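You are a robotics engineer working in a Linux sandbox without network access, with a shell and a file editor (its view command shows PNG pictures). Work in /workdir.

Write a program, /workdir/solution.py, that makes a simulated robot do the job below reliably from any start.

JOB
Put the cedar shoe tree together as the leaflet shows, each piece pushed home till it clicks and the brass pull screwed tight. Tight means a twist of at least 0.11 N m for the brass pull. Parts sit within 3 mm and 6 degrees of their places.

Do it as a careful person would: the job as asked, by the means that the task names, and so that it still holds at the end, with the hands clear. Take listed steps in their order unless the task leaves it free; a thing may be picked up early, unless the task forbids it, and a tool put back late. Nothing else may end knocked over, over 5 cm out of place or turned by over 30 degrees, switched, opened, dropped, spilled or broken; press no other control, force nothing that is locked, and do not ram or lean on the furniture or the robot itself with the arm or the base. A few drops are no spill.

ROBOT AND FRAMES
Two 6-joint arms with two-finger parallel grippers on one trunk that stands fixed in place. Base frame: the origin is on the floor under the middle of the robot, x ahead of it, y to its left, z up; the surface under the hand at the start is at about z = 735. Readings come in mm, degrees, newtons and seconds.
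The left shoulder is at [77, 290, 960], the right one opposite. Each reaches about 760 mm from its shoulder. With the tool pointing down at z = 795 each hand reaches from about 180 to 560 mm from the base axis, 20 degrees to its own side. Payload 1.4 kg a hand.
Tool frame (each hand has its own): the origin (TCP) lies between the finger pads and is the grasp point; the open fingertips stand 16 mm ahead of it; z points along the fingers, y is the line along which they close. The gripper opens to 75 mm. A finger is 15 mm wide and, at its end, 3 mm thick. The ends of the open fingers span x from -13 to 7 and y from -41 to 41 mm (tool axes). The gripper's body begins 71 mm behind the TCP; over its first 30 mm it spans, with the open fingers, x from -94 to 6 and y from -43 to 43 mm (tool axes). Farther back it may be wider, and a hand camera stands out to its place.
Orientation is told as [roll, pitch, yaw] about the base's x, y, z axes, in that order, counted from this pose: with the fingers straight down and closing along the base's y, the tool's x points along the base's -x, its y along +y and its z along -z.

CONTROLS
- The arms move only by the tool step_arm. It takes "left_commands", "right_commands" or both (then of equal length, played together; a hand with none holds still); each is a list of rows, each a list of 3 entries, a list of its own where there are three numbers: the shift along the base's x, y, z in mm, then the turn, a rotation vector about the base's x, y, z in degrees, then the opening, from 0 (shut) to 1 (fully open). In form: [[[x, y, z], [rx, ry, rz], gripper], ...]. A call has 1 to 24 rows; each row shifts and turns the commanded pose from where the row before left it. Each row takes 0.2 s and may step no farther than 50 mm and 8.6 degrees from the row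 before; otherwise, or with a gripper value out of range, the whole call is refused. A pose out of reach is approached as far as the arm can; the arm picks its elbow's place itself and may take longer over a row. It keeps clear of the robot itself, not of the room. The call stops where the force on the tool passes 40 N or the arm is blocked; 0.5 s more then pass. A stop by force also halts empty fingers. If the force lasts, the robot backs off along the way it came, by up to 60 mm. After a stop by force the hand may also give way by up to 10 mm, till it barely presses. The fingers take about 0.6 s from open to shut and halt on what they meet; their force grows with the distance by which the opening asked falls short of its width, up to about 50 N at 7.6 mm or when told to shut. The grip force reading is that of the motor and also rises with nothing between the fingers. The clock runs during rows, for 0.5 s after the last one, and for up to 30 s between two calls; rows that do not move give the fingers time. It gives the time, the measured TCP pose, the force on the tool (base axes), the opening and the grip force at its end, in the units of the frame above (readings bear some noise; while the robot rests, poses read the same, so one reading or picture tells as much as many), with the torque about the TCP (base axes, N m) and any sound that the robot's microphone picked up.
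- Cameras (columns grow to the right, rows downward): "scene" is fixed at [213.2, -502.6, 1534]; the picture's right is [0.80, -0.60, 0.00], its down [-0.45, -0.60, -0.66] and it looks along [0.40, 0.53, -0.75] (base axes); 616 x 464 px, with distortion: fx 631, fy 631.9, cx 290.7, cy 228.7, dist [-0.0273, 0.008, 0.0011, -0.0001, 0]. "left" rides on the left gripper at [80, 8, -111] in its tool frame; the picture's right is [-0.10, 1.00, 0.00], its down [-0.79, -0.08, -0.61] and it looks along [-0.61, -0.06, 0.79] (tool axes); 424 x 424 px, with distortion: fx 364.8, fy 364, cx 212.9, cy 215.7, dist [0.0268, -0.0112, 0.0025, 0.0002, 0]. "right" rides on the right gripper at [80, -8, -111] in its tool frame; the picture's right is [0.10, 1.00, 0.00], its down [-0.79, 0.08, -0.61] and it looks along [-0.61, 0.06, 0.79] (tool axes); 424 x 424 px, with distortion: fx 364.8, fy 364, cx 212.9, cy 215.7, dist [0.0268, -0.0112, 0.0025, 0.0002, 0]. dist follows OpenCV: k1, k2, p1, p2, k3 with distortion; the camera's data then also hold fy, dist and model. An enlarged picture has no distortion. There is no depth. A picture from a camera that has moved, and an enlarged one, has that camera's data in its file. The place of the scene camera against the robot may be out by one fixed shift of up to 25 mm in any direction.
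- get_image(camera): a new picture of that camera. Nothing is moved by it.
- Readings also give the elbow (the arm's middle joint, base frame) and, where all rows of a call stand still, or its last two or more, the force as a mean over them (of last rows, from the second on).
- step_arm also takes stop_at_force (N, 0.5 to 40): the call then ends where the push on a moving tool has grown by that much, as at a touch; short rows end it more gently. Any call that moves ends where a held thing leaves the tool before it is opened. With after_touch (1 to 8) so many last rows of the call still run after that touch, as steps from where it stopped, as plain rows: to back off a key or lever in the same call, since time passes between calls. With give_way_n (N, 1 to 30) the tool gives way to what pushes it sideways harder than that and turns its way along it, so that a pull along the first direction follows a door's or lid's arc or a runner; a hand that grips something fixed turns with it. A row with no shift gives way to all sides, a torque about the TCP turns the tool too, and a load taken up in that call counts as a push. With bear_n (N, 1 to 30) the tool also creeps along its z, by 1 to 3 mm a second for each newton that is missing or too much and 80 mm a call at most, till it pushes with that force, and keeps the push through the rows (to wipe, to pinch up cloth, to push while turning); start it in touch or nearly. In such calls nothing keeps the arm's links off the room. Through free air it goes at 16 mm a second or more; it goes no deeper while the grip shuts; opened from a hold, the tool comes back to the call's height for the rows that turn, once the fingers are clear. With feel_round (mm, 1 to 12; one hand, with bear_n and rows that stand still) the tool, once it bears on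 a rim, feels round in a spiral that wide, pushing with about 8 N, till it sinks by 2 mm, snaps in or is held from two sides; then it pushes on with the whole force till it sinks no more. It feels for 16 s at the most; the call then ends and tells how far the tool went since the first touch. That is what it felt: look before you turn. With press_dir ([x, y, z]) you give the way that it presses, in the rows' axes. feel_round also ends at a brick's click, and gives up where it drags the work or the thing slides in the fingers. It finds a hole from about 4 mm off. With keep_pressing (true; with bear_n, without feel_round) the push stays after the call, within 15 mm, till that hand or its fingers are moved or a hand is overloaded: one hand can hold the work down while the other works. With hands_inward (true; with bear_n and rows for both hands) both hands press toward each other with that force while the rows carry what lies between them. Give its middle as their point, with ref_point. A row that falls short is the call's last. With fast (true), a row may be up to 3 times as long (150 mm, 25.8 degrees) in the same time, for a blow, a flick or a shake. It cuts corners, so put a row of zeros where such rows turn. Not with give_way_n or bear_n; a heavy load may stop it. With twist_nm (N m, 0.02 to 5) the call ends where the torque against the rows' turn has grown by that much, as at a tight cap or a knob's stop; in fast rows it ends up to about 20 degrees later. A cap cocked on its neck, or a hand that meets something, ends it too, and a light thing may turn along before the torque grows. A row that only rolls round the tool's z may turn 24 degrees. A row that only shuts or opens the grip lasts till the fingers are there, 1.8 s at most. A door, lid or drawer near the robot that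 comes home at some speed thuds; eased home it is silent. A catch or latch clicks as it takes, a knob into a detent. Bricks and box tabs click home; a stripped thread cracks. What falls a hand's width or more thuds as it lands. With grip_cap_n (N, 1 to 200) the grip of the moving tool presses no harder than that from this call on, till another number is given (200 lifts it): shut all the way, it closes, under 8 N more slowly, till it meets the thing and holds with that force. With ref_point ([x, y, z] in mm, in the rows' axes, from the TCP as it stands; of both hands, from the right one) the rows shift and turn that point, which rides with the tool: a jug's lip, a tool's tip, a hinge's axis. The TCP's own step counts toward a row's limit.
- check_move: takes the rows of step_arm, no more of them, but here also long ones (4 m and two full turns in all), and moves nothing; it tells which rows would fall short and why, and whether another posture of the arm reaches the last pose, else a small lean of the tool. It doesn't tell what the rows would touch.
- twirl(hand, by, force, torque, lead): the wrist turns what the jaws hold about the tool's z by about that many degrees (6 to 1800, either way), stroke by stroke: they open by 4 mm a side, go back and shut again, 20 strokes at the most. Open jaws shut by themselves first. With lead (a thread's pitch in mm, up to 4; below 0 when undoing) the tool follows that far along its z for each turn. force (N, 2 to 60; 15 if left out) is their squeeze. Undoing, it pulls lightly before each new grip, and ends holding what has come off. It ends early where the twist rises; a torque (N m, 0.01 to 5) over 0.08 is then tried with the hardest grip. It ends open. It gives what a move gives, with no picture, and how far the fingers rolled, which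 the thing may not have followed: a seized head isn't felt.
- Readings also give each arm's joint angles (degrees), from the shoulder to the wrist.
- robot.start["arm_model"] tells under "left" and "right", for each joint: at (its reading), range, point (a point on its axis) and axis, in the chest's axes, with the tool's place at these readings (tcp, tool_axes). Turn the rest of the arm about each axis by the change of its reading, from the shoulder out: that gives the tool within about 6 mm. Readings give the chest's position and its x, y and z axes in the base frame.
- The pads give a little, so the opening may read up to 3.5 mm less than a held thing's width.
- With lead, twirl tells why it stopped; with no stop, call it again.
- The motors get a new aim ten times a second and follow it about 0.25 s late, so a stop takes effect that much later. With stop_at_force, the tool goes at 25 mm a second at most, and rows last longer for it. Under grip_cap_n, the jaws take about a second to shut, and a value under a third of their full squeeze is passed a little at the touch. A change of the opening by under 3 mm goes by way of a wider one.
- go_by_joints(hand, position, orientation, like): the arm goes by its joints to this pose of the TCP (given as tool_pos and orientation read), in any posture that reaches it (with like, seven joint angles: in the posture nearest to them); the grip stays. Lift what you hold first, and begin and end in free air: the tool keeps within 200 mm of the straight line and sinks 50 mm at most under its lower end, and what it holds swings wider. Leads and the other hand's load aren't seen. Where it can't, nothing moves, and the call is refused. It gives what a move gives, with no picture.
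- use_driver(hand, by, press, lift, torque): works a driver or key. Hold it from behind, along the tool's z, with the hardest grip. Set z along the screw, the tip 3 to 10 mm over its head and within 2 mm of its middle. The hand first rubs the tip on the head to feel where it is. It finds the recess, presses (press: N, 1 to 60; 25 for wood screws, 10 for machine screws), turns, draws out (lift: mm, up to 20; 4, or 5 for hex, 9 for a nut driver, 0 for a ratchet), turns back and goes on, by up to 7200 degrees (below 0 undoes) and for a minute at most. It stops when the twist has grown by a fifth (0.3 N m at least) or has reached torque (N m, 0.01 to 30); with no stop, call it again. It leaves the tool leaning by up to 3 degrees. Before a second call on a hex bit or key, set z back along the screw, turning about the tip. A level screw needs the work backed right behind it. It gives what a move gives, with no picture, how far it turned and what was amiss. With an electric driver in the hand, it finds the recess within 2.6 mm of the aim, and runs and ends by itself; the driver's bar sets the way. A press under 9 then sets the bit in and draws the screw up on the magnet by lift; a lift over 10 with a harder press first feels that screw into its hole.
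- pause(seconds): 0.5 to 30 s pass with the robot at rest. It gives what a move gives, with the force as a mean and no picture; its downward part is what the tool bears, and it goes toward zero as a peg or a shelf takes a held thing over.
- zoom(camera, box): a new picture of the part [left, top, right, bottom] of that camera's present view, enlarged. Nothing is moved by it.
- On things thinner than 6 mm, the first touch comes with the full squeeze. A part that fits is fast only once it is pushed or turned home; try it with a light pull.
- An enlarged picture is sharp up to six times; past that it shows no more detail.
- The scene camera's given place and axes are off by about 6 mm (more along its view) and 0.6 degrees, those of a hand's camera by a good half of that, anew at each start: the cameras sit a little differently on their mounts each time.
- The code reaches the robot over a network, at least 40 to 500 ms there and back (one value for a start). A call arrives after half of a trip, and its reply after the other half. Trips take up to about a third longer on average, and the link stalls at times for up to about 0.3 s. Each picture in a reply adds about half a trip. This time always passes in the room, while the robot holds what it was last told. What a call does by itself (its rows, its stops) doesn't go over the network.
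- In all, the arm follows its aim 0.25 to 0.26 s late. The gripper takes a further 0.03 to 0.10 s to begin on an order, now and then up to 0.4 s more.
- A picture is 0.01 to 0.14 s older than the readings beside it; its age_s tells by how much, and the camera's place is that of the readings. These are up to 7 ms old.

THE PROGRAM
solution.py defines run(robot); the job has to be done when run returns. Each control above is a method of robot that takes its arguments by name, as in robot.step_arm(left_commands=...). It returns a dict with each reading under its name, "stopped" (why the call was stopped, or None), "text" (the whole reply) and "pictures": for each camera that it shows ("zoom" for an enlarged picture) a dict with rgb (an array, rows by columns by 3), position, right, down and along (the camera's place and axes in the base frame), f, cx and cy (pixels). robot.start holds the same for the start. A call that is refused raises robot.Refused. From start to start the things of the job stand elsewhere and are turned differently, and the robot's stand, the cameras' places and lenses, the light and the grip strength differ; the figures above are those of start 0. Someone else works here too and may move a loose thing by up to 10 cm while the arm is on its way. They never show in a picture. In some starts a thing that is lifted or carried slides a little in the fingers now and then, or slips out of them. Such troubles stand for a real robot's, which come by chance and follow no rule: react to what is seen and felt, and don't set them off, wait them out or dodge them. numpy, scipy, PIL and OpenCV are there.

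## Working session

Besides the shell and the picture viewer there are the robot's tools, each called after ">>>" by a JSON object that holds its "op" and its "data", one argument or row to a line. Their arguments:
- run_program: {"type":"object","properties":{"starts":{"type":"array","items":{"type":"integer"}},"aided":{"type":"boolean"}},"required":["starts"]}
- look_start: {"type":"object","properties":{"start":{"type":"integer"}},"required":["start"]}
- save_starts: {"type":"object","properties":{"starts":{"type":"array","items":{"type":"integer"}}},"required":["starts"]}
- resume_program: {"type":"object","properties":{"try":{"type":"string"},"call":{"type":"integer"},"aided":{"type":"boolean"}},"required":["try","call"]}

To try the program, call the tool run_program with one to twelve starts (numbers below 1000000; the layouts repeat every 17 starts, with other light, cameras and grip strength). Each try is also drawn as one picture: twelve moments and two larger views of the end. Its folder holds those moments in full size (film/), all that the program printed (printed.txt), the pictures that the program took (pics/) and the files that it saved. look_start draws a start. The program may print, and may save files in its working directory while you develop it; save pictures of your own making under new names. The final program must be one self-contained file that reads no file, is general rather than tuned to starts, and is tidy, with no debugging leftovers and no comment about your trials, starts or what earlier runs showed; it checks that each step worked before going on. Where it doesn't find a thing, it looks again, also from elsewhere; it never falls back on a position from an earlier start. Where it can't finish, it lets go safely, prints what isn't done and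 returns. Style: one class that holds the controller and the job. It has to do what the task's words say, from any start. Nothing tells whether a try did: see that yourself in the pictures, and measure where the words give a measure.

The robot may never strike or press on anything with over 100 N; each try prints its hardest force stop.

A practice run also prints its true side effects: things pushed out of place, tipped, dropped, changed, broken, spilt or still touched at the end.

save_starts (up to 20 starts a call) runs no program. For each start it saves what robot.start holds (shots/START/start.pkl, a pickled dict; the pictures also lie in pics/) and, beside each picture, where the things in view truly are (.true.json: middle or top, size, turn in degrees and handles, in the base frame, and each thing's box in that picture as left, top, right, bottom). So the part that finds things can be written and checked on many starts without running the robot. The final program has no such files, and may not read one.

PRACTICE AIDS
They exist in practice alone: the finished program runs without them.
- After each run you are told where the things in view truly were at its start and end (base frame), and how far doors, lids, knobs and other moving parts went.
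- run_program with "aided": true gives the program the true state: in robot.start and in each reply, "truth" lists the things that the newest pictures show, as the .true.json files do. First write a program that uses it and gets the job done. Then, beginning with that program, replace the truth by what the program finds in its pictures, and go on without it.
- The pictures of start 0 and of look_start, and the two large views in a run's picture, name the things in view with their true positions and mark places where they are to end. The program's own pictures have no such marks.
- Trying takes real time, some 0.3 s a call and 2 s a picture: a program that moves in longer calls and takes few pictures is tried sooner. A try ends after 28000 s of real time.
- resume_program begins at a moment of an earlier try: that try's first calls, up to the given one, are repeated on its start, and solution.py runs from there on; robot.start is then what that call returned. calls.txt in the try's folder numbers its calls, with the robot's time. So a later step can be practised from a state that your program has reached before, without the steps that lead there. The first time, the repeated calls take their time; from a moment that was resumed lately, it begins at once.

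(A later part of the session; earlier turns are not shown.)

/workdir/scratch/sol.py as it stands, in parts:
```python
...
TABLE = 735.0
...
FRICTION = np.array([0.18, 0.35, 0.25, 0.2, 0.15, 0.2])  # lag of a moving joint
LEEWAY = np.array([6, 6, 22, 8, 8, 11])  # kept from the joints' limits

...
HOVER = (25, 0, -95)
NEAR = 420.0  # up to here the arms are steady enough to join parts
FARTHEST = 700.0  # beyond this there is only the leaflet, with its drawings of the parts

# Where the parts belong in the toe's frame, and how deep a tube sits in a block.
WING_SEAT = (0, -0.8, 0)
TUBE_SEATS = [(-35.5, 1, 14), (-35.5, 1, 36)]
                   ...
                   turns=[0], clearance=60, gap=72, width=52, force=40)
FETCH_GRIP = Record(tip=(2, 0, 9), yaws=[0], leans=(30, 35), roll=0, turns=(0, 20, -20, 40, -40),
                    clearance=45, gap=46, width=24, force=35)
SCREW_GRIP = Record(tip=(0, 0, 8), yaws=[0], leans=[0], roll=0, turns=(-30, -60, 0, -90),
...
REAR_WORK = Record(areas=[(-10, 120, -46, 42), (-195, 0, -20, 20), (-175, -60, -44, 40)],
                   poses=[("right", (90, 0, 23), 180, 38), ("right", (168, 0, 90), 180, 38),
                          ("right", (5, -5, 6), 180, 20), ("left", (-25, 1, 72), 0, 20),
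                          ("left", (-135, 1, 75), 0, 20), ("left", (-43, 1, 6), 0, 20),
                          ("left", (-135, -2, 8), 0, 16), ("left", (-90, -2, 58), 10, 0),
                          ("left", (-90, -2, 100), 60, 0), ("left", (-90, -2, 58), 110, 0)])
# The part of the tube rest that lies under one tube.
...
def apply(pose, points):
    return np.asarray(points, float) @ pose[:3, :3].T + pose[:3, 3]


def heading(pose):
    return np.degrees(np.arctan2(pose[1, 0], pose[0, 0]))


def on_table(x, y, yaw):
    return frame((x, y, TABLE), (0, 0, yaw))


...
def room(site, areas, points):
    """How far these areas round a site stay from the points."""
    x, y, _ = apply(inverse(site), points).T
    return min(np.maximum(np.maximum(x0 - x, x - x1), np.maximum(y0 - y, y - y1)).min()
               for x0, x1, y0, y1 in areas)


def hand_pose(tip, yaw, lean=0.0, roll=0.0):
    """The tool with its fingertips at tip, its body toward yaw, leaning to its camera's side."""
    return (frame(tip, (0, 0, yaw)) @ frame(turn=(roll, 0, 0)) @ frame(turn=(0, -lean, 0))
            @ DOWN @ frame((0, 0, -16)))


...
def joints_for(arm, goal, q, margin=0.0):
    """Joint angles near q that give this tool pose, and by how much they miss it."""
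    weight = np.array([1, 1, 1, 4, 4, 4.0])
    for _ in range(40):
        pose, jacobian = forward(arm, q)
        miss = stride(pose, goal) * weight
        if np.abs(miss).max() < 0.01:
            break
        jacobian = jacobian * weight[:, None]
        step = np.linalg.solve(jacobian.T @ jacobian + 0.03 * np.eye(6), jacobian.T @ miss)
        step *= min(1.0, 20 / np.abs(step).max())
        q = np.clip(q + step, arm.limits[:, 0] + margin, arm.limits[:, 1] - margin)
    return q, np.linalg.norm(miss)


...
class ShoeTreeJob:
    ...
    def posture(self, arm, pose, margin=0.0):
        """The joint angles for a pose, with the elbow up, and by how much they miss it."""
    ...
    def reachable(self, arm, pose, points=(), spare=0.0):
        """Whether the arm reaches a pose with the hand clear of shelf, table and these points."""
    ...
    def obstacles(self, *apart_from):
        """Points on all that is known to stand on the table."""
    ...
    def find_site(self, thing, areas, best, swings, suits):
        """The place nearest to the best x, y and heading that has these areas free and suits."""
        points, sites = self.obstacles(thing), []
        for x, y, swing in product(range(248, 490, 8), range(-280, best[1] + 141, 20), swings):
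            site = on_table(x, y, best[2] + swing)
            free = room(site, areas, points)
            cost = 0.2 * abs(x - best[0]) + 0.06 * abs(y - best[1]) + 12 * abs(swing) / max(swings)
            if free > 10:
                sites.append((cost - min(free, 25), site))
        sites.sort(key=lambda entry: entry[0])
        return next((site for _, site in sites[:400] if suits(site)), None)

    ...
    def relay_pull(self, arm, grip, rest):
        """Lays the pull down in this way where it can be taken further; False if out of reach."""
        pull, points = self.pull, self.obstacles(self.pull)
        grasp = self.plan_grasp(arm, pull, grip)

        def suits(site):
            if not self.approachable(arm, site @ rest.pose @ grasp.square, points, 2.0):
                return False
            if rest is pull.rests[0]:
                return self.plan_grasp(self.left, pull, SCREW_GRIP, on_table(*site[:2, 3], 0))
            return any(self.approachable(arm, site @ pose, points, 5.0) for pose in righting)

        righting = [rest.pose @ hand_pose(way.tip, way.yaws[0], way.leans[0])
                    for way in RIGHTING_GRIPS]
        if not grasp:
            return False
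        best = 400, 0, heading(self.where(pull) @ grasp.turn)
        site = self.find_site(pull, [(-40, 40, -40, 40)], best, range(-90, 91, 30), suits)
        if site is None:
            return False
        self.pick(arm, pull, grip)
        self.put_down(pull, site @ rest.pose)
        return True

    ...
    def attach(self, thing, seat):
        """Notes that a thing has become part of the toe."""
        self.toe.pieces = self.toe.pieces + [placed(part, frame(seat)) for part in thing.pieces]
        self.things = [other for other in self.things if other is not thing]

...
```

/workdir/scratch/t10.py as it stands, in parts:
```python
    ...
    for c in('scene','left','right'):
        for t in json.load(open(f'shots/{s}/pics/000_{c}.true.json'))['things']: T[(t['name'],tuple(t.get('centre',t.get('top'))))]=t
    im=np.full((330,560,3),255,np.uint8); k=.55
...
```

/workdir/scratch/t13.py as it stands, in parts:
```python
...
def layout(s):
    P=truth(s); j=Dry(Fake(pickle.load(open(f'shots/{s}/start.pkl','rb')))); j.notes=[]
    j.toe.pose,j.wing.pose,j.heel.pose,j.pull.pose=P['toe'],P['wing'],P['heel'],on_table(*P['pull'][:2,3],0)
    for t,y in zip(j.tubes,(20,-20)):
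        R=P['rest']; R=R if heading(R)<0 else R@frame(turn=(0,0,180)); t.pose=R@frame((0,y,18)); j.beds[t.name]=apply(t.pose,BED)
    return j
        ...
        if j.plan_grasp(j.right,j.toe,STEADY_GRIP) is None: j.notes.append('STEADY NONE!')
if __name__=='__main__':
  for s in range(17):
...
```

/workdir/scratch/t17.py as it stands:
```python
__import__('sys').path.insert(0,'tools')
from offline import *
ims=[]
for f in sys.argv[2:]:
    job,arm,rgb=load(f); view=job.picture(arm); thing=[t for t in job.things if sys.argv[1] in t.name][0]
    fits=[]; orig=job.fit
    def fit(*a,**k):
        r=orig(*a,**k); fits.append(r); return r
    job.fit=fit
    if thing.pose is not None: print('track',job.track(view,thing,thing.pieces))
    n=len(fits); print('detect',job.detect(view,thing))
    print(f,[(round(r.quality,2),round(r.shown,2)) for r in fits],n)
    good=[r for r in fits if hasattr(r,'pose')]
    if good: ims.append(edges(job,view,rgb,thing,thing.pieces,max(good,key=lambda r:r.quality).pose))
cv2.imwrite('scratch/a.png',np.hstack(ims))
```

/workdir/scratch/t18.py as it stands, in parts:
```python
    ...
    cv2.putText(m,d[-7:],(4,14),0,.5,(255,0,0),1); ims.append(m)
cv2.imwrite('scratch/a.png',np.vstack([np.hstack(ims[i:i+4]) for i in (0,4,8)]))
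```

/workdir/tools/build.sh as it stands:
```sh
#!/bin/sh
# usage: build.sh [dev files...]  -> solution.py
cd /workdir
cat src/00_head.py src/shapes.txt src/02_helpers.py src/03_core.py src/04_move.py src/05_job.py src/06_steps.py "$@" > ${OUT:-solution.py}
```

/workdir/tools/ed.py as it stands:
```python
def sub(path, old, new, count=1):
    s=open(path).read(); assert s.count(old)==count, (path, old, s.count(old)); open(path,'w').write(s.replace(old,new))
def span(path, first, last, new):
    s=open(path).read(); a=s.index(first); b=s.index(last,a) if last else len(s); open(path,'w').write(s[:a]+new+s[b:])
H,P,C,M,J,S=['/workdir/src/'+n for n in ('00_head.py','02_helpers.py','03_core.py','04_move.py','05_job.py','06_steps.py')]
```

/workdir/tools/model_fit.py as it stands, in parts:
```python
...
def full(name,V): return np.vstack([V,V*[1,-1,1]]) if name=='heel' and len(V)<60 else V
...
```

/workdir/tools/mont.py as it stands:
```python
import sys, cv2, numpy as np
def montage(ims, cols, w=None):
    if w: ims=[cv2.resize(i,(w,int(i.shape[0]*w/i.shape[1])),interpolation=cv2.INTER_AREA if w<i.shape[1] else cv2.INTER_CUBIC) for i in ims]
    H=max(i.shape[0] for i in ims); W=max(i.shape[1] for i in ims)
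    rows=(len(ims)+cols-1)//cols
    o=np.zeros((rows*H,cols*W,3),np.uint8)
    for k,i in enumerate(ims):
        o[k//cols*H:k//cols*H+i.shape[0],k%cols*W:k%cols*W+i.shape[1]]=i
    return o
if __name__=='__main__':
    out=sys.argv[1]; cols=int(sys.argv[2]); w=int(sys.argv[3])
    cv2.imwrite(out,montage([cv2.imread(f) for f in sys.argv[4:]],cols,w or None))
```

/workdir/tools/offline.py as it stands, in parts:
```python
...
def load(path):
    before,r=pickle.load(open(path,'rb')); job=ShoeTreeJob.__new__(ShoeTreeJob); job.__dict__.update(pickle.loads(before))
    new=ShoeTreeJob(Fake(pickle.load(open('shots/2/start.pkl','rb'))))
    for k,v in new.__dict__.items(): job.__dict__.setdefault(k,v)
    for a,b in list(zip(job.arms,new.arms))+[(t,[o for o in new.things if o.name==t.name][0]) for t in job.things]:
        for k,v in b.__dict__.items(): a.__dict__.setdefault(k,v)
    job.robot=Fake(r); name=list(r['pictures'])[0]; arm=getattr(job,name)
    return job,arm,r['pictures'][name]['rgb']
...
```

View /workdir/start0/pics/000_scene.png

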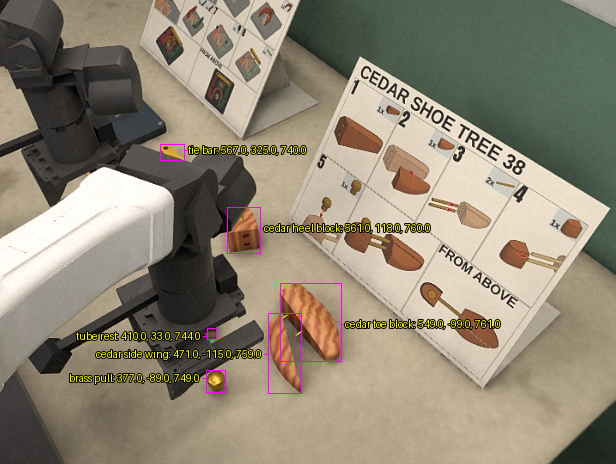

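```bash
cd /workdir; cat > scratch/t19.py <<'EOF'
import sys; sys.path.insert(0,'scratch'); sys.path.insert(0,'tools')
from t13 import *
def top(j,s,extra=()):
    im=np.full((560,420,3),235,np.uint8)
    px=lambda p:(np.c_[(380-np.atleast_2d(p)[:,1])*0.55,(760-np.atleast_2d(p)[:,0])*0.85*0+ (760-np.atleast_2d(p)[:,0])*0.55]).astype(np.int32)
    im=np.full((340,400,3),235,np.uint8)
    for x in range(200,800,100): cv2.line(im,tuple(px([x,380])[0].tolist()),tuple(px([x,-400])[0].tolist()),(210,210,210))
    for y in range(-300,400,100): cv2.line(im,tuple(px([150,y])[0].tolist()),tuple(px([760,y])[0].tolist()),(210,210,210) if y else (170,170,170))
    T={}
    for c in('scene','left','right'):
        for t in json.load(open(f'shots/{s}/pics/000_{c}.true.json'))['things']: T[t['name']]=t
    for n,t in T.items():
        if any(k in n for k in('cedar','brass','tube')): continue
        c=t.get('centre') or t.get('top'); sz=t.get('size',[20,20,20])
        P=apply(on_table(c[0],c[1],t.get('yaw',0)),[[a*sz[0]/2,b*sz[1]/2,0] for a,b in((1,1),(1,-1),(-1,-1),(-1,1))])
        cv2.polylines(im,[px(P)],True,(200,0,0)); 
    for b in j.beds.values(): cv2.fillConvexPoly(im,cv2.convexHull(px(b)),(160,160,160))
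    for t in j.things:
        if t.pose is None: continue
        for p in t.pieces: cv2.fillConvexPoly(im,cv2.convexHull(px(apply(t.pose,p.points))),(60,110,190) if p.material=='wood' else (0,190,220))
    cv2.putText(im,str(s),(4,16),0,.6,(0,0,0),1)
    return im
if __name__=='__main__':
    ims=[top(layout(s),s) for s in range(17)]+[np.zeros((340,400,3),np.uint8)]*3
    cv2.imwrite('scratch/a.png',np.vstack([np.hstack(ims[i:i+5]) for i in range(0,20,5)]))
EOF
python3 scratch/t19.py
```

```text
(no output)
```

View /workdir/scratch/a.png

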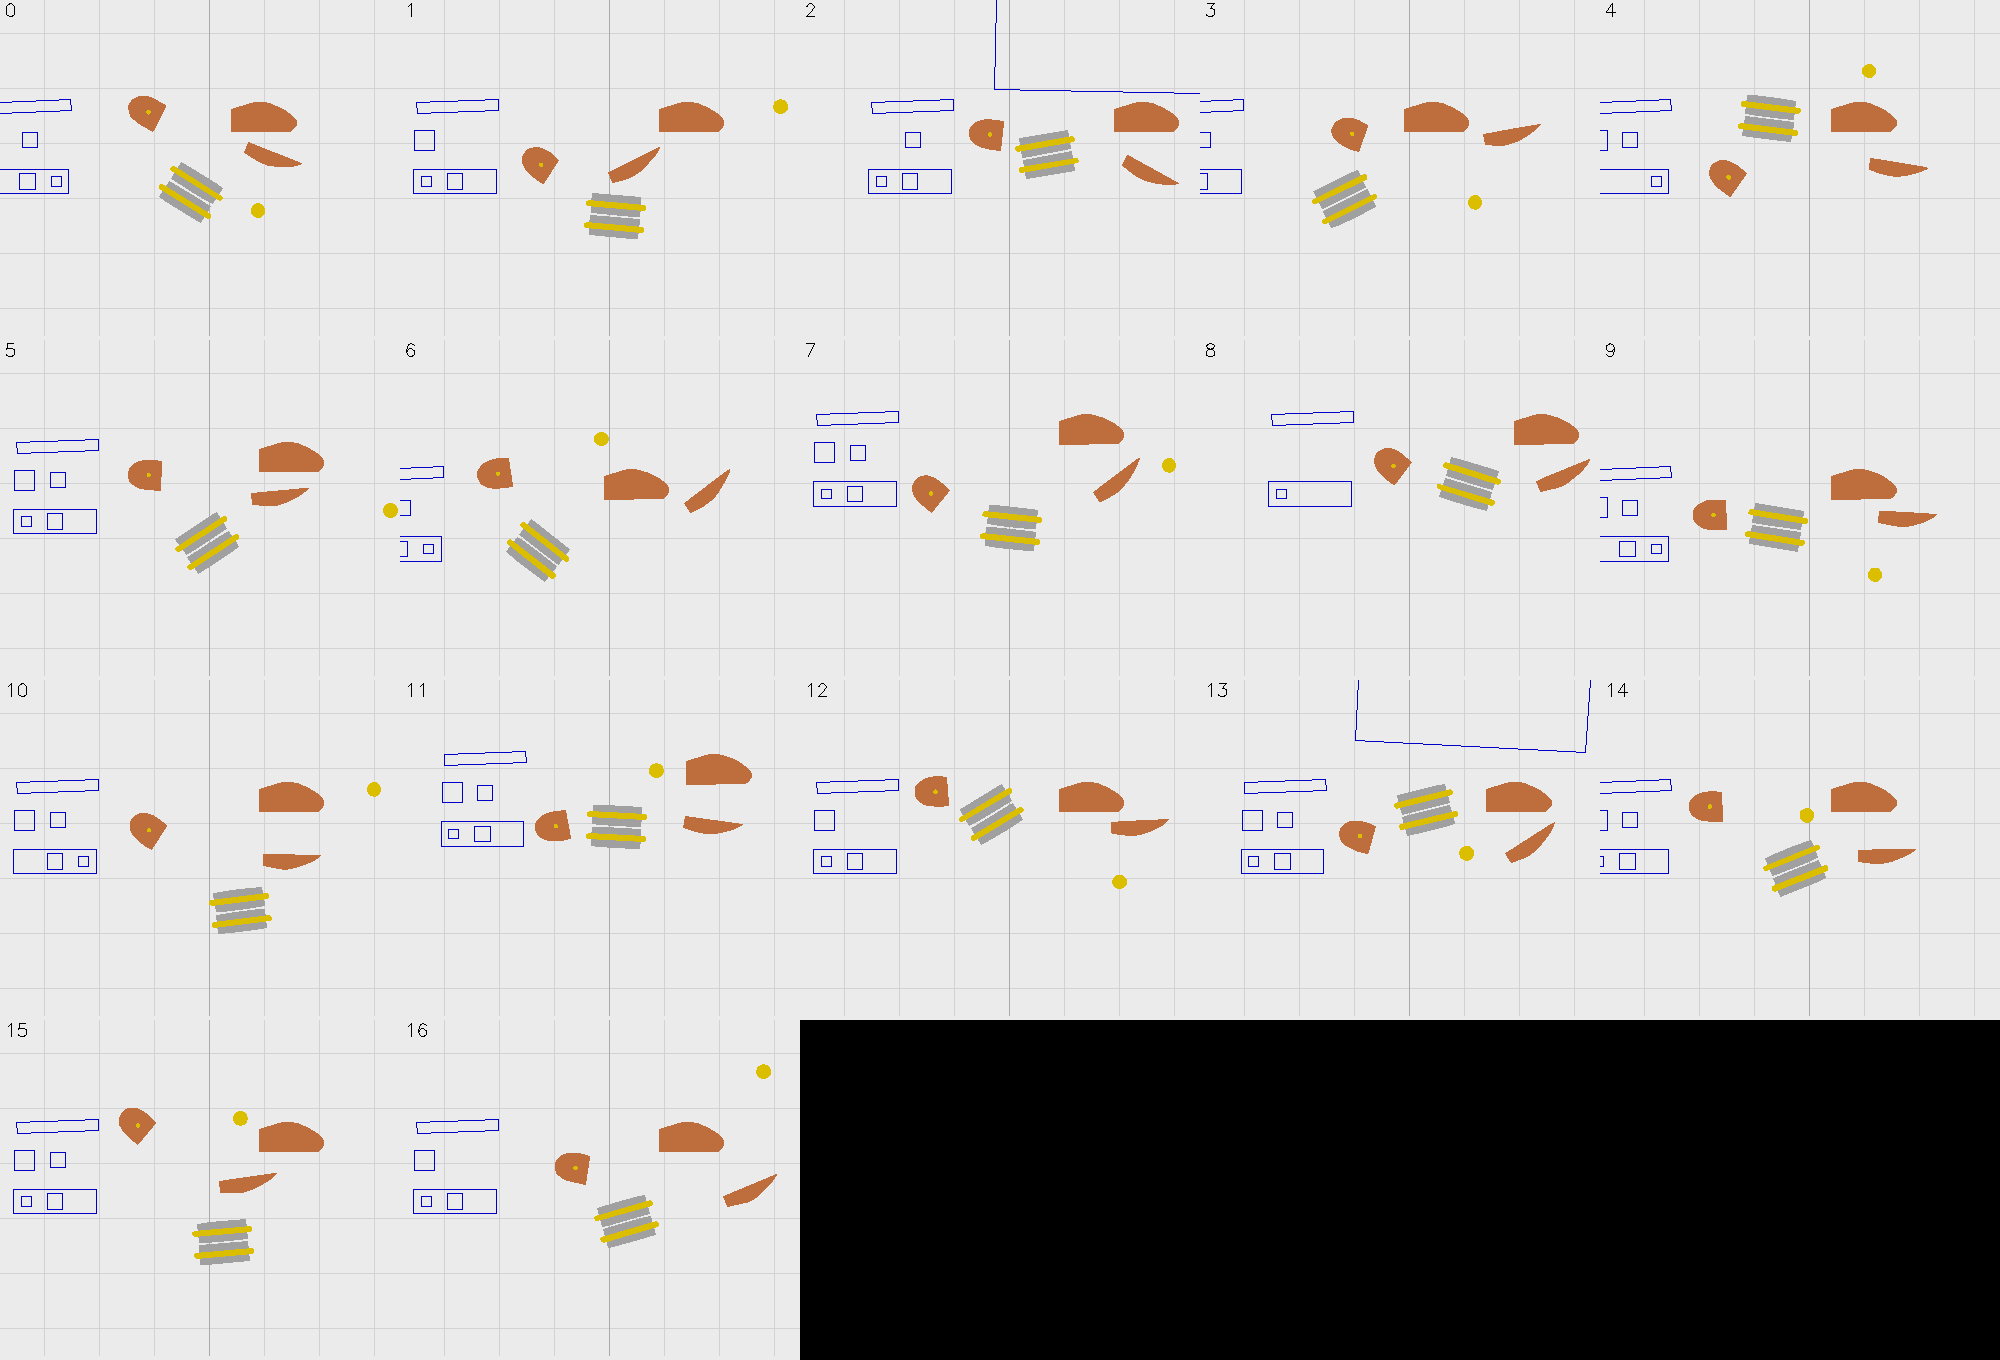

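```bash
cd /workdir; cat > scratch/t20.py <<'EOF'
import sys; sys.path.insert(0,'scratch'); sys.path.insert(0,'tools')
from t13 import *
for s in map(int,sys.argv[2:]):
    j=layout(s); j.attach(j.wing,WING_SEAT); spare=float(sys.argv[1])
    pts=j.obstacles(j.toe)
    print('layout',s)
    for sw in (0,-10,10):
        print(' swing',sw,' y:',*[f'{y:5d}' for y in range(60,-281,-30)])
        for x in range(420,239,-20):
            row=[]
            for y in range(60,-281,-30):
                site=on_table(x,y,-90+sw); free=room(site,REAR_WORK.areas,pts)
                if free<5: row.append('    .'); continue
                bad=''
                for i,(name,*pose) in enumerate(REAR_WORK.poses):
                    arm=getattr(j,name); P=site@hand_pose(*pose)
                    if not j.reachable(arm,P,(),spare): bad+=str(i)
                    elif not j.reachable(arm,P,pts,spare): bad+='abcdefghij'[i]
                row.append(f'{(bad[:5] or "OK"):>5}')
            print(f'   x {x}     ',*row)
EOF
python3 scratch/t20.py 3 10 15
```

```text
layout 10
 swing 0  y:    60    30     0   -30   -60   -90  -120  -150  -180  -210  -240  -270
   x 420          .     .     .     .     .     .     .     .     .     .     .     .
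   x 400          .     .     .     .     .     .     .     .     .     .     .     .
   x 380          .     .     .     .     .     .     .     .     .     .     .     .
   x 360          .     .     .     .     .     .     .     .     .     .     .     .
   x 340          .     .     .     .     .     .     .     .     .     .     .     .
   x 320          .     .     .     .     .     .     .     .     .     .     .     .
   x 300          .     .     .     .     .     .     .     .     .     .     .     .
   x 280          .     .     .     .     .     .     .     .     .     .     .     .
   x 260          .     .     .     .     .     .     .     .     .     .     . 01237
   x 240         69  0169   019   019    09    09   019  0129  0129  0129 01278 01237
 swing -10  y:    60    30     0   -30   -60   -90  -120  -150  -180  -210  -240  -270
   x 420          .     .     .     .     .     .     .     . 35789 13578 13456 01345
   x 400          .     .     .     .     .     .     .     .     .     .     .     .
   x 380          .     .     .     .     .     .     .     .     .     .     .     .
   x 360          .     .     .     .     .     .     .     .     .     .     .     .
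   x 340          .     .     .     .     .     .     .     .     .     .     .     .
   x 320          .     .     .     .     .     .     .     .     .     .     .     .
   x 300          .     .     .     .     .     .     .     .     .     .     .     .
   x 280          .     .     .     .     .     .     .     .     .     .     .     .
   x 260        019     .     .     .     .     .     .     .     .     .     .     .
   x 240       0129  0129  0129  0129  0129  0129     .     .     .     .     .     .
 swing 10  y:    60    30     0   -30   -60   -90  -120  -150  -180  -210  -240  -270
   x 420         OK    OK     .     .     .     .     .     .     .     .     .     .
   x 400          .     .     .     .     .     .     .     .     .     .     .     .
   x 380          .     .     .     .     .     .     .     .     .     .     .     .
   x 360          .     .     .     .     .     .     .     .     .     .     .     .
   x 340          .     .     .     .     .     .     .     .     .     .     .     .
   x 320          .     .     .     .     .     .     .     .     .     .     .     .
   x 300          .     .     .     .     .     .     .     .     .     .     .     .
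   x 280          .     .     .     .     .     .     .     .     .   019 01789 01378
   x 260          .     .     .     .     .     .   169  0169  0169 01269 01267 01236
   x 240          .     . 24567 24567 24567 12456 12456 01245 01245 01245 01245 01234
layout 15
 swing 0  y:    60    30     0   -30   -60   -90  -120  -150  -180  -210  -240  -270
   x 420          .     .     .     .     .     .     .     .     .     .     . 01345
   x 400          .     .     .     .     .     .     .     .     .     .     .     .
   x 380          .     .     .     .     .     .     .     .     .     .     .     .
   x 360          .     .     .     .     .     .     .     .     .     .     .     .
   x 340          .     .     .     .     .     .     .     .     .     .     .     .
   x 320          .     .     .     .     .     .     .     .     .     .     .     .
   x 300          .     .     .     .     .     .     .     .     .     .     .     .
   x 280          .     .     .     .     .     .     .     .     .     .     . 01378
   x 260          9     9     9    09    09    09   019   019  0129  0129 01278 01237
   x 240         69  0169   019   019    09    09   019  0129  0129  0129 01278 01237
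 swing -10  y:    60    30     0   -30   -60   -90  -120  -150  -180  -210  -240  -270
   x 420          .     .     .     .     .     .     .     .     .     . 13456 01345
   x 400          .     .     .     .     .     .     .     .     .     .     . 01345
   x 380          .     .     .     .     .     .     .     .     .     .     . 01345
   x 360          .     .     .     .     .     .     .     .     .     .     .     .
   x 340          .     .     .     .     .     .     .     .     .     .     .     .
   x 320          .     .     .     .     .     .     .     .     .     .     .     .
   x 300          .     .     .     .     .     .     .     .     .     .     .     .
   x 280          .     .     .     .     .     .     .     .     .     .     .     .
   x 260        019   019   019   019     .     .     .     .     .     .     . 01237
   x 240       0129  0129  0129  0129  0129  0129  0129  0129  0129 01289 01278 01237
 swing 10  y:    60    30     0   -30   -60   -90  -120  -150  -180  -210  -240  -270
   x 420          .     .     .     .     .     .     .     .     .     .     .     .
   x 400          .     .     .     .     .     .     .     .     .     .     .     .
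   x 380          .     .     .     .     .     .     .     .     .     .     .     .
   x 360          .     .     .     .     .     .     .     .     .     .     .     .
   x 340          .     .     .     .     .     .     .     .     .     .     .     .
   x 320          .     .     .     .     .     .     .     .     .     .     . 01357
   x 300          .     .     .     .     .     .     .     .     .   018  0178 01357
   x 280          .     .     .     .     .     .    19   019   019   019 01789 01378
   x 260          .     .    69    69    69   169   169  0169  0169 01269 01267 01236
   x 240      24567 24567 24567 24567 24567 12456 12456 01245 01245 01245 01245 01234
```

```bash
cd /workdir; sed -i 's/range(420,239,-20)/range(490,249,-15)/; s/range(60,-281,-30)/range(0,-241,-20)/g' scratch/t20.py; python3 scratch/t20.py 0 10 15 1 | grep -v '^   x ...  *\(\.  *\)*\.$'; python3 - <<'EOF'
import json
T={}
for c in('scene','left','right'):
    for t in json.load(open(f'/workdir/shots/5/pics/000_{c}.true.json'))['things']: T[t['name']]=t
for n,t in T.items(): print(n,t.get('centre'),t.get('size'),t.get('yaw'))
EOF
```

```text
layout 10
 swing 0  y:     0   -20   -40   -60   -80  -100  -120  -140  -160  -180  -200  -220  -240
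   x 490          .     .     .     .     .     .     . 35789 13578 13457 13456 13456 01345
   x 475          .     .     .     .     .     .     . 35789 13578 13578 13457 13456 01345
   x 460          .     .     .     .     .     .  3789  3789 13578 13578 13578 13456 01345
   x 445          .     .     .     .     .    78   789  3789 13578 13578 13578 13578 01345
   x 430          .     .     .     .     .     .    78   789     .     .     .     .     .
   x 250          9    09    09    09    09    09   019   019    19   019  0129  0129 01278
 swing -10  y:     0   -20   -40   -60   -80  -100  -120  -140  -160  -180  -200  -220  -240
   x 490          .     .     .     .     .     . 35789 34567 34567 34567 34567 34567 13456
   x 475          .     .     .     .     .     .     . 35789 34578 34567 34567 34567 13456
   x 460          .     .     .     .     .     .  3789 35789 35789 34578 34567 13456 13456
   x 445          .     .     .     .     .     .  3789 35789 35789 35789 34578 13456 13456
   x 430          .     .     .     .     .     .   789  3789 35789 35789 35789 13456 13456
   x 415          .     .     .     .     .     .     .     .     .     . 13578 13578 13456
   x 250        019   019   019   019     .     .     .     .     .     .     .     .     .
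 swing 10  y:     0   -20   -40   -60   -80  -100  -120  -140  -160  -180  -200  -220  -240
   x 490          .     .     .     .     .     . 13789 13578 13578     .     .     . 01345
   x 475          .     .     .     .     .   178 13789 13789 13578 01357 01357 01357 01345
   x 460          .     .     .     .     8   178   178 13789 13578 01357 01357 01357 01357
   x 445          .     .     .     .     .    18   178     .     .     .     .     .     .
   x 430          .    OK    OK     .     .     .     .     .     .     .     .     .     .
   x 280          .     .     .     .     .     .     .     .     .     .   019   019 01789
   x 265          .     .     .     .     .     .     .    19   019   019   019   019 01789
   x 250          .     .  4679  4679 14679 14679 14679 14679 01467 01467 01467 01246 01246
layout 15
 swing 0  y:     0   -20   -40   -60   -80  -100  -120  -140  -160  -180  -200  -220  -240
   x 490          .     .     .   789  3789  3789 35789 35789 13578 13457 13456 13456 01345
   x 475         OK     8     8     8   789  3789  3789 35789 13578 13578 13456 13456 01345
   x 460         OK    OK     8     8     8   789  3789  3789 13578 13578 13578 13456 01345
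   x 445          .     .     .     .     .    78   789     .     .     .     .     .     .
   x 265          9     9     9     9     9     9    19    19    19    19   019  0189 01789
   x 250          9    09    09    09    09    09   019   019    19   019  0129  0129 01278
 swing -10  y:     0   -20   -40   -60   -80  -100  -120  -140  -160  -180  -200  -220  -240
   x 490          .     .     .     . 35789 35789 35789 34567 34567 34567 34567 34567 13456
   x 475          .     .     .   789  3789  3789 35789 35789 34567 34567 34567 34567 13456
   x 460          .     8     .    89   789  3789  3789 35789 35789 34578 34567 13456 13456
   x 445          .     .     .     .     .   789  3789 35789 35789 35789 34567 13456 13456
   x 430          .     .     .     .     .     .     .     . 35789 35789 35789 13456 13456
   x 265        019   019     .     .     .     .     .     .     .     .     .     .     .
   x 250        019   019   019   019   019     .     .     .     .     .     .     .     .
 swing 10  y:     0   -20   -40   -60   -80  -100  -120  -140  -160  -180  -200  -220  -240
   x 490         OK     8     8    78    78 13789 13789 13578 13578 01357 01357 01345 01345
   x 475         OK    OK     8     8    78   178 13789 13789 13578 01357 01357 01357 01345
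   x 460         OK    OK    OK     8     8     .     .     .     .     .     .     .     .
   x 445         OK    OK     .     .     .     .     .     .     .     .     .     .     .
   x 295          .     .     .     .     .     .     .     .     .   019   019 01789 01789
   x 280          .     .     .     .     .    19    19    19   019   019   019   019 01789
   x 265          .     9     9     9    19    19    19    19   019   019   019   019 01789
   x 250       4679  4679  4679  4679 14679 14679 14679 14679 01467 01467 01467 01246 01246
layout 1
 swing 0  y:     0   -20   -40   -60   -80  -100  -120  -140  -160  -180  -200  -220  -240
   x 490          .     .     .     .     .     . 35789 35789 13578 13457 13456 13456 01345
   x 475          .     .     .     .     .     .  3789 35789 13578 13578 13457 13456 01345
   x 460          .     .     .     .     .     .  3789  3789 13578 13578 13578 13456 01345
   x 445          .     .     .     .     .     .     .     .     .     .     .     . 01345
   x 280          .     .     .     .     9     9    19    19    19    19   019  0189 01789
   x 265          9     9     9     9     9     9    19    19    19    19   019  0189 01789
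   x 250          9    09    09    09    09    09   019   019    19   019  0129  0129 01278
 swing -10  y:     0   -20   -40   -60   -80  -100  -120  -140  -160  -180  -200  -220  -240
   x 490          .     .     .     .     . 35789 35789 34567 34567 34567 34567 34567 13456
   x 475          .     .     .     .     .  3789 35789 35789 34567 34567 34567 34567 13456
   x 460          .     .     .     .     .     .  3789 35789 35789 34578 34567 13456 13456
   x 445          .     .     .     .     .     .  3789 35789 35789 35789 34578 13456 13456
   x 430          .     .     .     .     .     .     .     .     . 35789 35789 13456 13456
   x 280          1     .     .     .     .     .     .     .     .     .     .     .     .
   x 265        019   019   019   019   019     .     .     .     .     .     .     . 01278
   x 250        019   019   019   019   019   019   019   019   019  0129  0129 01289 01278
 swing 10  y:     0   -20   -40   -60   -80  -100  -120  -140  -160  -180  -200  -220  -240
   x 490          .     .     .     .     .     . 13789 13578 13578 01357     .     . 01345
   x 475          .     .     .     .     .     .     .     .     .     .     .     . 01345
   x 460          .     .     .     .     .     .     .     .     .     .     .     . 01357
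   x 310          .     .     .     .     .     .     .     .     .     .     .  0178 01378
   x 295          .     .     .     .     .     .     .    19   019   019   019 01789 01789
   x 280          .     .     .     9    19    19    19    19   019   019   019   019 01789
   x 265          9     9     9     9    19    19    19    19   019   019   019   019 01789
   x 250       4679  4679  4679  4679 14679 14679 14679 14679 01467 01467 01467 01246 01246
cedar toe block [549.0, -149.0, 761.0] [52.0, 53.0, 118.0] -168.0
cedar side wing [474.0, -129.0, 759.0] [49.0, 104.0, 25.0] -44.0
brass tube [407.0, 13.0, 753.0] [9.0, 9.0, 107.0] -147.0
cedar heel block [516.0, 119.0, 760.0] [50.0, 53.0, 59.0] 22.0
brass pull [450.0, -330.0, 749.0] [25.0, 25.0, 29.0] -148.0
pivot pin [430.0, 332.0, 759.0] [18.0, 18.0, 40.0] 180.0
tube rest [391.0, 3.0, 744.0] [85.0, 70.0, 18.0] -57.0
last pin [430.0, 280.0, 773.0] [28.0, 28.0, 68.0] 180.0
pin block [430.0, 280.0, 749.0] [150.0, 44.0, 28.0] -90.0
knurled nut [505.0, 275.0, 744.0] [28.0, 28.0, 18.0] 180.0
height ring [505.0, 335.0, 741.0] [36.0, 36.0, 12.0] 180.0
tie bar [567.0, 275.0, 740.0] [148.0, 20.0, 10.0] -88.0
```

```bash
cd /workdir; cat > scratch/t21.py <<'EOF'
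import sys; sys.path.insert(0,'scratch'); sys.path.insert(0,'tools')
from t13 import *
j=layout(15); print(j.left.limits.T, j.right.limits.T)
for site in (on_table(265,-80,-90),on_table(256,-160,-82),on_table(250,-60,-90),on_table(325,-80,-90),on_table(445,-100,-90)):
    print(site[:2,3],heading(site))
    for i,(name,*pose) in enumerate(REAR_WORK.poses):
        arm=getattr(j,name); P=site@hand_pose(*pose); q,m=j.posture(arm,P)
        xs=np.vstack([apply(P,p.points) for p in j.hand])
        print('  ',i,name,q,round(m,1),j.reachable(arm,P),'min x',xs[:,0].min().round())
EOF
python3 scratch/t21.py
```

```text
[[-148.  -88.    2.  -88.    2. -118.]
 [ 173.  118.  175.   88.  178.  118.]] [[-148.  -88.    2.  -88.    2. -118.]
 [ 173.  118.  175.   88.  178.  118.]]
[265. -80.] -90.0
   0 right [ 14.3  11.  152.4   5.7  53.4 -72.1] 0.0 True min x 220.0
   1 right [ -7.1  -1.2 142.7  44.   52.3 -99. ] 0.0 True min x 220.0
   2 right [ 44.1  21.3 137.4   7.   75.8 -44.1] 0.0 True min x 215.0
   3 left [ 58.3  29.8 103.6  29.4  79.7 -30.1] 0.0 True min x 221.0
   4 left [ 47.4  13.4 126.4  25.1  76.6 -40.8] 0.0 True min x 221.0
   5 left [ 56.9  35.8 112.   15.2  79.2 -31.5] 0.0 True min x 221.0
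   6 left [ 49.4  26.  128.2  13.6  79.7 -39.5] 0.0 True min x 218.0
   7 left [ 57.7  35.9  97.4  46.7  90.  -22.3] 0.0 True min x 217.0
   8 left [52.3 31.9 93.3 54.7 90.  22.3] 0.0 True min x 166.0
   9 left [ 48.3  31.  105.6  43.4  90.   68.4] 0.0 False min x 162.0
[ 256. -160.] -82.0
   0 right [  -6.7   17.   143.5   30.8   53.5 -108.5] 0.0 False min x 220.0
   1 right [ -23.9   13.   127.9   61.5   58.5 -118. ] 42.2 False min x 231.0
   2 right [ 30.2  14.  148.3   9.8  71.5 -66.5] 0.0 True min x 199.0
   3 left [ 65.3  42.1  83.1  35.5  84.4 -15.8] 0.0 True min x 200.0
   4 left [ 60.1  21.7 115.4  24.3  82.7 -20.7] 0.0 True min x 184.0
   5 left [ 64.6  45.8  93.5  21.6  84.1 -16.4] 0.0 True min x 197.0
   6 left [ 61.3  33.4 115.3  16.3  84.4 -19.9] 0.0 False min x 183.0
   7 left [64.7 48.9 74.3 56.8 90.  -7.3] 0.0 True min x 192.0
   8 left [60.1 43.5 73.9 62.5 90.  38.2] 0.0 True min x 141.0
   9 left [57.8 39.7 90.8 49.5 90.  85.8] 0.0 False min x 144.0
[250. -60.] -90.0
   0 right [ 20.8   9.  155.7  -0.2  54.9 -64.2] 0.0 False min x 205.0
   1 right [ -1.7  -6.3 147.2  40.4  52.  -92.1] 0.0 True min x 205.0
   2 right [ 49.1  21.8 136.8   6.   77.1 -39.1] 0.0 True min x 200.0
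   3 left [ 58.7  25.2 110.8  26.7  79.8 -29.8] 0.0 True min x 206.0
   4 left [ 46.9   8.7 132.4  24.1  76.5 -41.3] 0.0 True min x 206.0
   5 left [ 57.1  32.  119.1  11.9  79.3 -31.2] 0.0 True min x 206.0
   6 left [ 49.1  22.2 134.6  11.   79.6 -39.8] 0.0 True min x 203.0
   7 left [ 58.   31.3 105.1  43.6  90.  -22. ] 0.0 True min x 202.0
   8 left [ 52.2  26.9 101.2  51.9  90.   22.2] 0.0 True min x 151.0
   9 left [ 48.   26.5 112.8  40.7  90.   68. ] 0.0 False min x 147.0
[325. -80.] -90.0
   0 right [ 11.2  20.5 137.6  13.2  52.8 -75.9] 0.0 True min x 280.0
   1 right [ -5.5  10.7 129.5  44.1  52.2 -97. ] 0.0 True min x 280.0
   2 right [ 36.7  28.4 125.   14.3  74.1 -51.6] 0.0 True min x 275.0
   3 left [ 51.4  36.8  92.   35.4  77.7 -36.8] 0.0 True min x 281.0
   4 left [ 40.1  21.9 114.5  30.4  74.8 -48.1] 0.0 True min x 281.0
   5 left [ 49.9  41.9 100.5  22.   77.3 -38.3] 0.0 True min x 281.0
   6 left [ 42.   32.6 116.3  20.2  78.2 -46.8] 0.0 True min x 278.0
   7 left [ 50.9  42.9  85.2  51.9  90.  -29.1] 0.0 True min x 277.0
   8 left [46.  40.4 79.3 60.3 90.  16. ] 0.0 True min x 226.0
   9 left [42.1 39.  92.1 48.9 90.  62.1] 0.0 True min x 222.0
[ 445. -100.] -90.0
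   0 right [  4.8  39.4 104.   32.8  52.2 -83.9] 0.0 True min x 400.0
   1 right [ -6.7  34.   95.5  55.8  52.3 -98.5] 0.0 True min x 400.0
   2 right [ 24.6  44.1  95.9  31.4  71.9 -64. ] 0.0 True min x 395.0
   3 left [ 42.5  62.6  44.8  58.8  75.4 -45.7] 0.0 True min x 401.0
   4 left [ 32.3  44.   78.3  46.6  73.2 -56.1] 0.0 True min x 401.0
   5 left [ 41.   63.1  59.2  44.3  75.1 -47.2] 0.0 True min x 401.0
   6 left [ 33.8  51.8  80.2  38.9  76.8 -55.1] 0.0 True min x 398.0
   7 left [ 42.1  75.6  22.7  81.7  90.  -37.9] 0.0 False min x 397.0
   8 left [38.2 67.4 30.  80.4 90.   8.3] 19.5 False min x 346.0
   9 left [34.8 68.  37.9 74.1 90.  54.8] 0.0 True min x 342.0
```

```bash
cd /workdir; python3 - <<'EOF'
import sys; sys.path.insert(0,'tools')
from ed import *
sub(H,"LEEWAY = np.array([6, 6, 22, 8, 8, 11])  # kept from the joints' limits","LEEWAY = np.array([[6, 6, 22, 8, 8, 9], [6, 6, 10, 8, 8, 9]]).T  # kept from the joints' limits")
sub(P,"q = np.clip(q + step, arm.limits[:, 0] + margin, arm.limits[:, 1] - margin)","q = np.clip(q + step, *(arm.limits + margin * np.array([1, -1])).T)")
sub(H,"NEAR = 420.0  # up to here","NEAR = 480  # up to here")
sub(H,"""                          ("left", (-135, -2, 8), 0, 16), ("left", (-90, -2, 58), 10, 0),
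                          ("left", (-90, -2, 100), 60, 0), ("left", (-90, -2, 58), 110, 0)])""","""                          ("left", (-135, -2, 8), 0, 16), ("left", (-90, -2, 58), -20, 0),
                          ("left", (-90, -2, 90), 30, 0), ("left", (-90, -2, 58), 60, 0)])""")
sub(H,"""FETCH_GRIP = Record(tip=(2, 0, 9), yaws=[0], leans=(30, 35), roll=0, turns=(0, 20, -20, 40, -40),
                    clearance=45, gap=46, width=24, force=35)""","""FETCH_GRIP = Record(tip=(2, 0, 9), yaws=[0], leans=(30, 35), roll=0, turns=(20, 0, 40, 60, 80, -20),
                    clearance=45, gap=46, width=24, force=35)""")
sub(J,"product(range(248, 490, 8), range(-280, best[1] + 141, 20), swings)","product(range(256, NEAR, 8), range(-280, best[1] + 101, 20), swings)")
sub(J,"best = 400, 0, heading","best = 400, 20, heading")
EOF
python3 scratch/t13.py
```

```text
0 r:toe (296,-80,-90) r:side l:first l:second l:heel[-8,0,2] r:brass (328,120,70) l:brass -120..50 10.5
1 r:toe (328,-120,-90) r:side r:toe (264,20,-98) l:first l:second l:heel r:brass (408,120,20) l:brass -120..50 2.8
2 r:toe (328,-80,-90) r:side l:first l:second l:heel r:brass (408,60,20) l:brass -120..50 0.4
3 r:toe (304,-100,-90) r:side l:first l:second l:heel r:brass (416,-20,40) l:brass -120..50 0.5
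4 r:toe (328,-80,-90) r:side l:first[-4,0,1] l:second l:heel r:brass (408,60,20) l:brass -120..50 0.5
5 r:toe (328,-120,-90) r:side r:toe (288,-20,-90) l:first l:second l:heel r:brass (408,120,-10) l:brass -120..50 4.8
6 r:toe (320,-140,-98) r:side[4,0,11] l:first[-2,0,-6] l:second[-2,0,-6] l:heel r:brass (416,0,20) l:brass -120..50 1.9
7 r:toe[4,0,-1] (312,-100,-90) r:side[3,0,12] l:first l:second l:heel[-1,0,-6] r:brass (408,120,20) l:brass -120..50 0.8
8 r:toe[4,0,-1] (328,-80,-90) r:side[4,0,11] l:first[-15,0,5] l:second[-8,0,3] l:heel[-8,0,2] r:brass (408,60,20) l:brass -120..50 1.2
9 r:toe (304,20,-82) r:side l:first l:second l:heel r:brass (400,-60,90) l:brass -120..50 12.6
10 r:toe (328,-180,-90) r:side r:toe (424,20,-74) l:first l:second l:heel the brass pull cannot be stood up within reach 13.8
11 r:toe[4,0,-1] (328,-80,-90) r:side l:first l:second l:heel r:brass (408,100,20) l:brass -120..50 0.5
12 r:toe (312,-80,-90) r:side l:first l:second l:heel r:brass (400,100,40) l:brass -120..50 0.4
13 r:toe (328,-80,-90) r:side[1,0,6] l:first[-4,0,1] l:second l:heel r:brass (408,60,20) l:brass -120..50 0.7
14 r:toe (296,-80,-90) r:side l:first l:second l:heel r:brass (344,120,50) l:brass -120..50 9.2
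15 r:toe (328,-140,-90) r:side r:toe (464,-20,-90) l:first l:second l:heel[-11,1,-9] r:brass (376,120,50) l:brass -120..50 3.5
16 r:toe (296,-80,-90) r:side l:first l:second l:heel r:brass (408,100,20) l:brass -120..50 1.0
```

```bash
cd /workdir; python3 - <<'EOF'
import sys; sys.path.insert(0,'tools')
from ed import *
sub(H,"""FARTHEST = 700.0  # beyond this there is only the leaflet, with its drawings of the parts
""","""FARTHEST = 700.0  # beyond this there is only the leaflet, with its drawings of the parts
# The rim of the table's far left corner, which is left alone: other things are kept there.
FENCE = [[355 + max(step, 0), 200 - min(step, 0), TABLE] for step in range(-250, 250, 10)]
""")
sub(J,"points, sites = self.obstacles(thing), []","points, sites = np.vstack([self.obstacles(thing), FENCE]), []")
sub(J,"product(range(256, NEAR, 8), range(-280, best[1] + 101, 20), swings)","product(range(256, NEAR, 8), range(-280, 181, 20), swings)")
sub(J,"sites[:400]","sites[:600]")
EOF
python3 scratch/t13.py
```

```text
0 r:toe (296,-80,-90) r:side l:first l:second l:heel[-8,0,2] r:brass (328,120,70) l:brass -120..50 9.7
1 r:toe (296,180,-90) r:side l:first l:second l:heel r:brass (408,120,20) l:brass -120..50 1.2
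2 r:toe (328,-80,-90) r:side l:first l:second l:heel r:brass (408,60,20) l:brass -120..50 0.5
3 r:toe (304,-100,-90) r:side l:first l:second l:heel r:brass (416,-20,40) l:brass -120..50 0.5
4 r:toe (328,-80,-90) r:side l:first[-4,0,1] l:second l:heel r:brass (408,60,20) l:brass -120..50 0.6
5 r:toe (296,180,-90) r:side l:first l:second l:heel r:brass (408,120,-10) l:brass -120..50 3.2
6 r:toe (320,-140,-98) r:side[4,0,11] l:first[-2,0,-6] l:second[-2,0,-6] l:heel r:brass (416,0,20) l:brass -120..50 1.9
7 r:toe[4,0,-1] (312,-100,-90) r:side[3,0,12] l:first l:second l:heel[-1,0,-6] r:brass (408,120,20) l:brass -120..50 0.9
8 r:toe[4,0,-1] (328,-80,-90) r:side[4,0,11] l:first[-15,0,5] l:second[-8,0,3] l:heel[-8,0,2] r:brass (408,60,20) l:brass -120..50 1.2
9 r:toe (304,40,-82) r:side l:first l:second l:heel r:brass (400,-60,60) l:brass -120..50 2.3
10 r:toe (296,140,-90) r:side l:first l:second l:heel r:brass (424,40,20) l:brass -120..50 0.6
11 r:toe[4,0,-1] (328,-80,-90) r:side l:first l:second l:heel r:brass (408,100,20) l:brass -120..50 0.5
12 r:toe (312,-80,-90) r:side l:first l:second l:heel r:brass (400,100,40) l:brass -120..50 0.5
13 r:toe (328,-80,-90) r:side[1,0,6] l:first[-4,0,1] l:second l:heel r:brass (408,60,20) l:brass -120..50 0.7
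14 r:toe (296,-80,-90) r:side l:first l:second l:heel r:brass (344,120,50) l:brass -120..50 9.1
15 r:toe (296,160,-90) r:side l:first l:second l:heel[-11,1,-9] r:brass (416,100,20) l:brass -120..50 1.4
16 r:toe (296,-80,-90) r:side l:first l:second l:heel r:brass (408,100,20) l:brass -120..50 1.1
```

```bash
cd /workdir; ls runs | tail -20; d=$(ls -d runs/025*5* | head -20); echo $d; awk 'length>100{print FILENAME": "FNR}' src/0*.py src/shapes.txt
```

```text
018_start2
019_start2
020_start2
021_start2
022_start2
023_start2
024_start2
024_start3
025_start0
025_start1
025_start10
025_start11
025_start12
025_start3
025_start4
025_start5
025_start6
025_start7
025_start8
025_start9
runs/025_start5
```

```bash
cd /workdir; ls runs/025_start5 | head -5; python3 scratch/t17.py toe runs/025_start5/v173.pkl runs/025_start5/v176.pkl; cat tools/lg.sh tools/show.sh
```

```text
calls.txt
cp_end.pkl
cp_first_tube.pkl
cp_heel_block.pkl
cp_second_tube.pkl
track True
detect False
runs/025_start5/v173.pkl [(np.float64(0.72), np.float64(0.95)), (np.float64(0.67), np.float64(0.95)), (np.float64(0.09), np.float64(0.99)), (np.float64(0.09), np.float64(1.0)), (np.float64(0.18), np.float64(0.98)), (np.float64(0.6), np.float64(0.94)), (np.float64(0.16), np.float64(0.93)), (np.float64(0.05), np.float64(1.0)), (np.float64(0.08), np.float64(1.0)), (np.float64(0.14), np.float64(1.0)), (np.float64(0.02), np.float64(1.0)), (np.float64(0.18), np.float64(0.96))] 2
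detect True
runs/025_start5/v176.pkl [(np.float64(0.99), np.float64(1.0)), (np.float64(0.25), np.float64(0.9)), (np.float64(0.15), np.float64(1.0)), (np.float64(0.13), np.float64(1.0)), (np.float64(0.11), np.float64(1.0)), (np.float64(0.11), np.float64(1.0)), (np.float64(0.14), np.float64(1.0)), (np.float64(0.04), np.float64(1.0)), (np.float64(0.26), np.float64(0.88)), (np.float64(0.2), np.float64(1.0))] 0
#!/bin/sh
# lg.sh run first last [pattern to drop]
f=/workdir/runs/$1/log.txt; [ -f $f ] || f=/workdir/runs/$1/printed.txt
awk -v a=$2 -v b=$3 '{ if (match($0,/^ *\[[0-9]+\]/)) { s=substr($0,RSTART,RLENGTH); gsub(/[^0-9]/,"",s); n=s+0 } if (n>=a && n<=b) print }' $f | grep -v "step_arm: stops so far: [0-9]* *$" | grep -Ev "${4:-^$}" | sed -E 's/ +/ /g; s/\[ /[/g; s/ \]/]/g; s/; the commanded pose.*//' | cut -c1-${W:-150}
#!/bin/sh
# show.sh rundir first last cols width
cd /workdir; f=""; for i in $1/o*.jpg; do n=$(basename $i .jpg | tr -d o); if [ $(expr $n + 0) -ge ${2:-0} ] && [ $(expr $n + 0) -le ${3:-9999} ]; then f="$f $i"; fi; done
python3 tools/mont.py scratch/a.png ${4:-4} ${5:-424} $f
```

View /workdir/scratch/a.png

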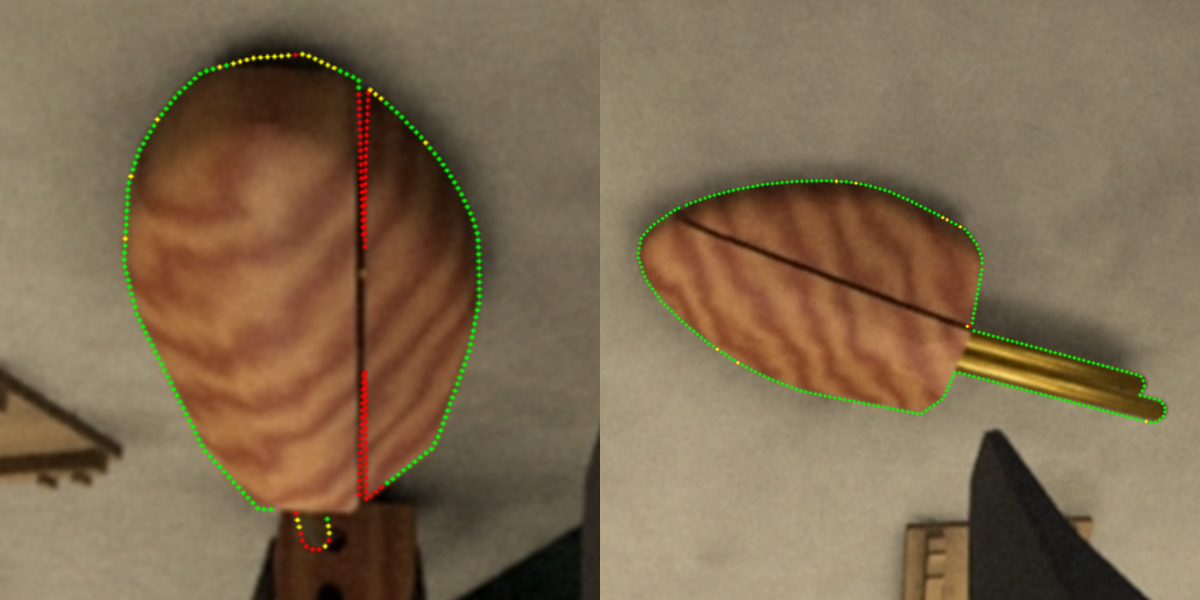

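```bash
cd /workdir; tools/build.sh src/dev.py src/xf.py; python3 -c "import ast;ast.parse(open('solution.py').read())"; cp -r src scratch/src_026
```

```text
(no output)
```

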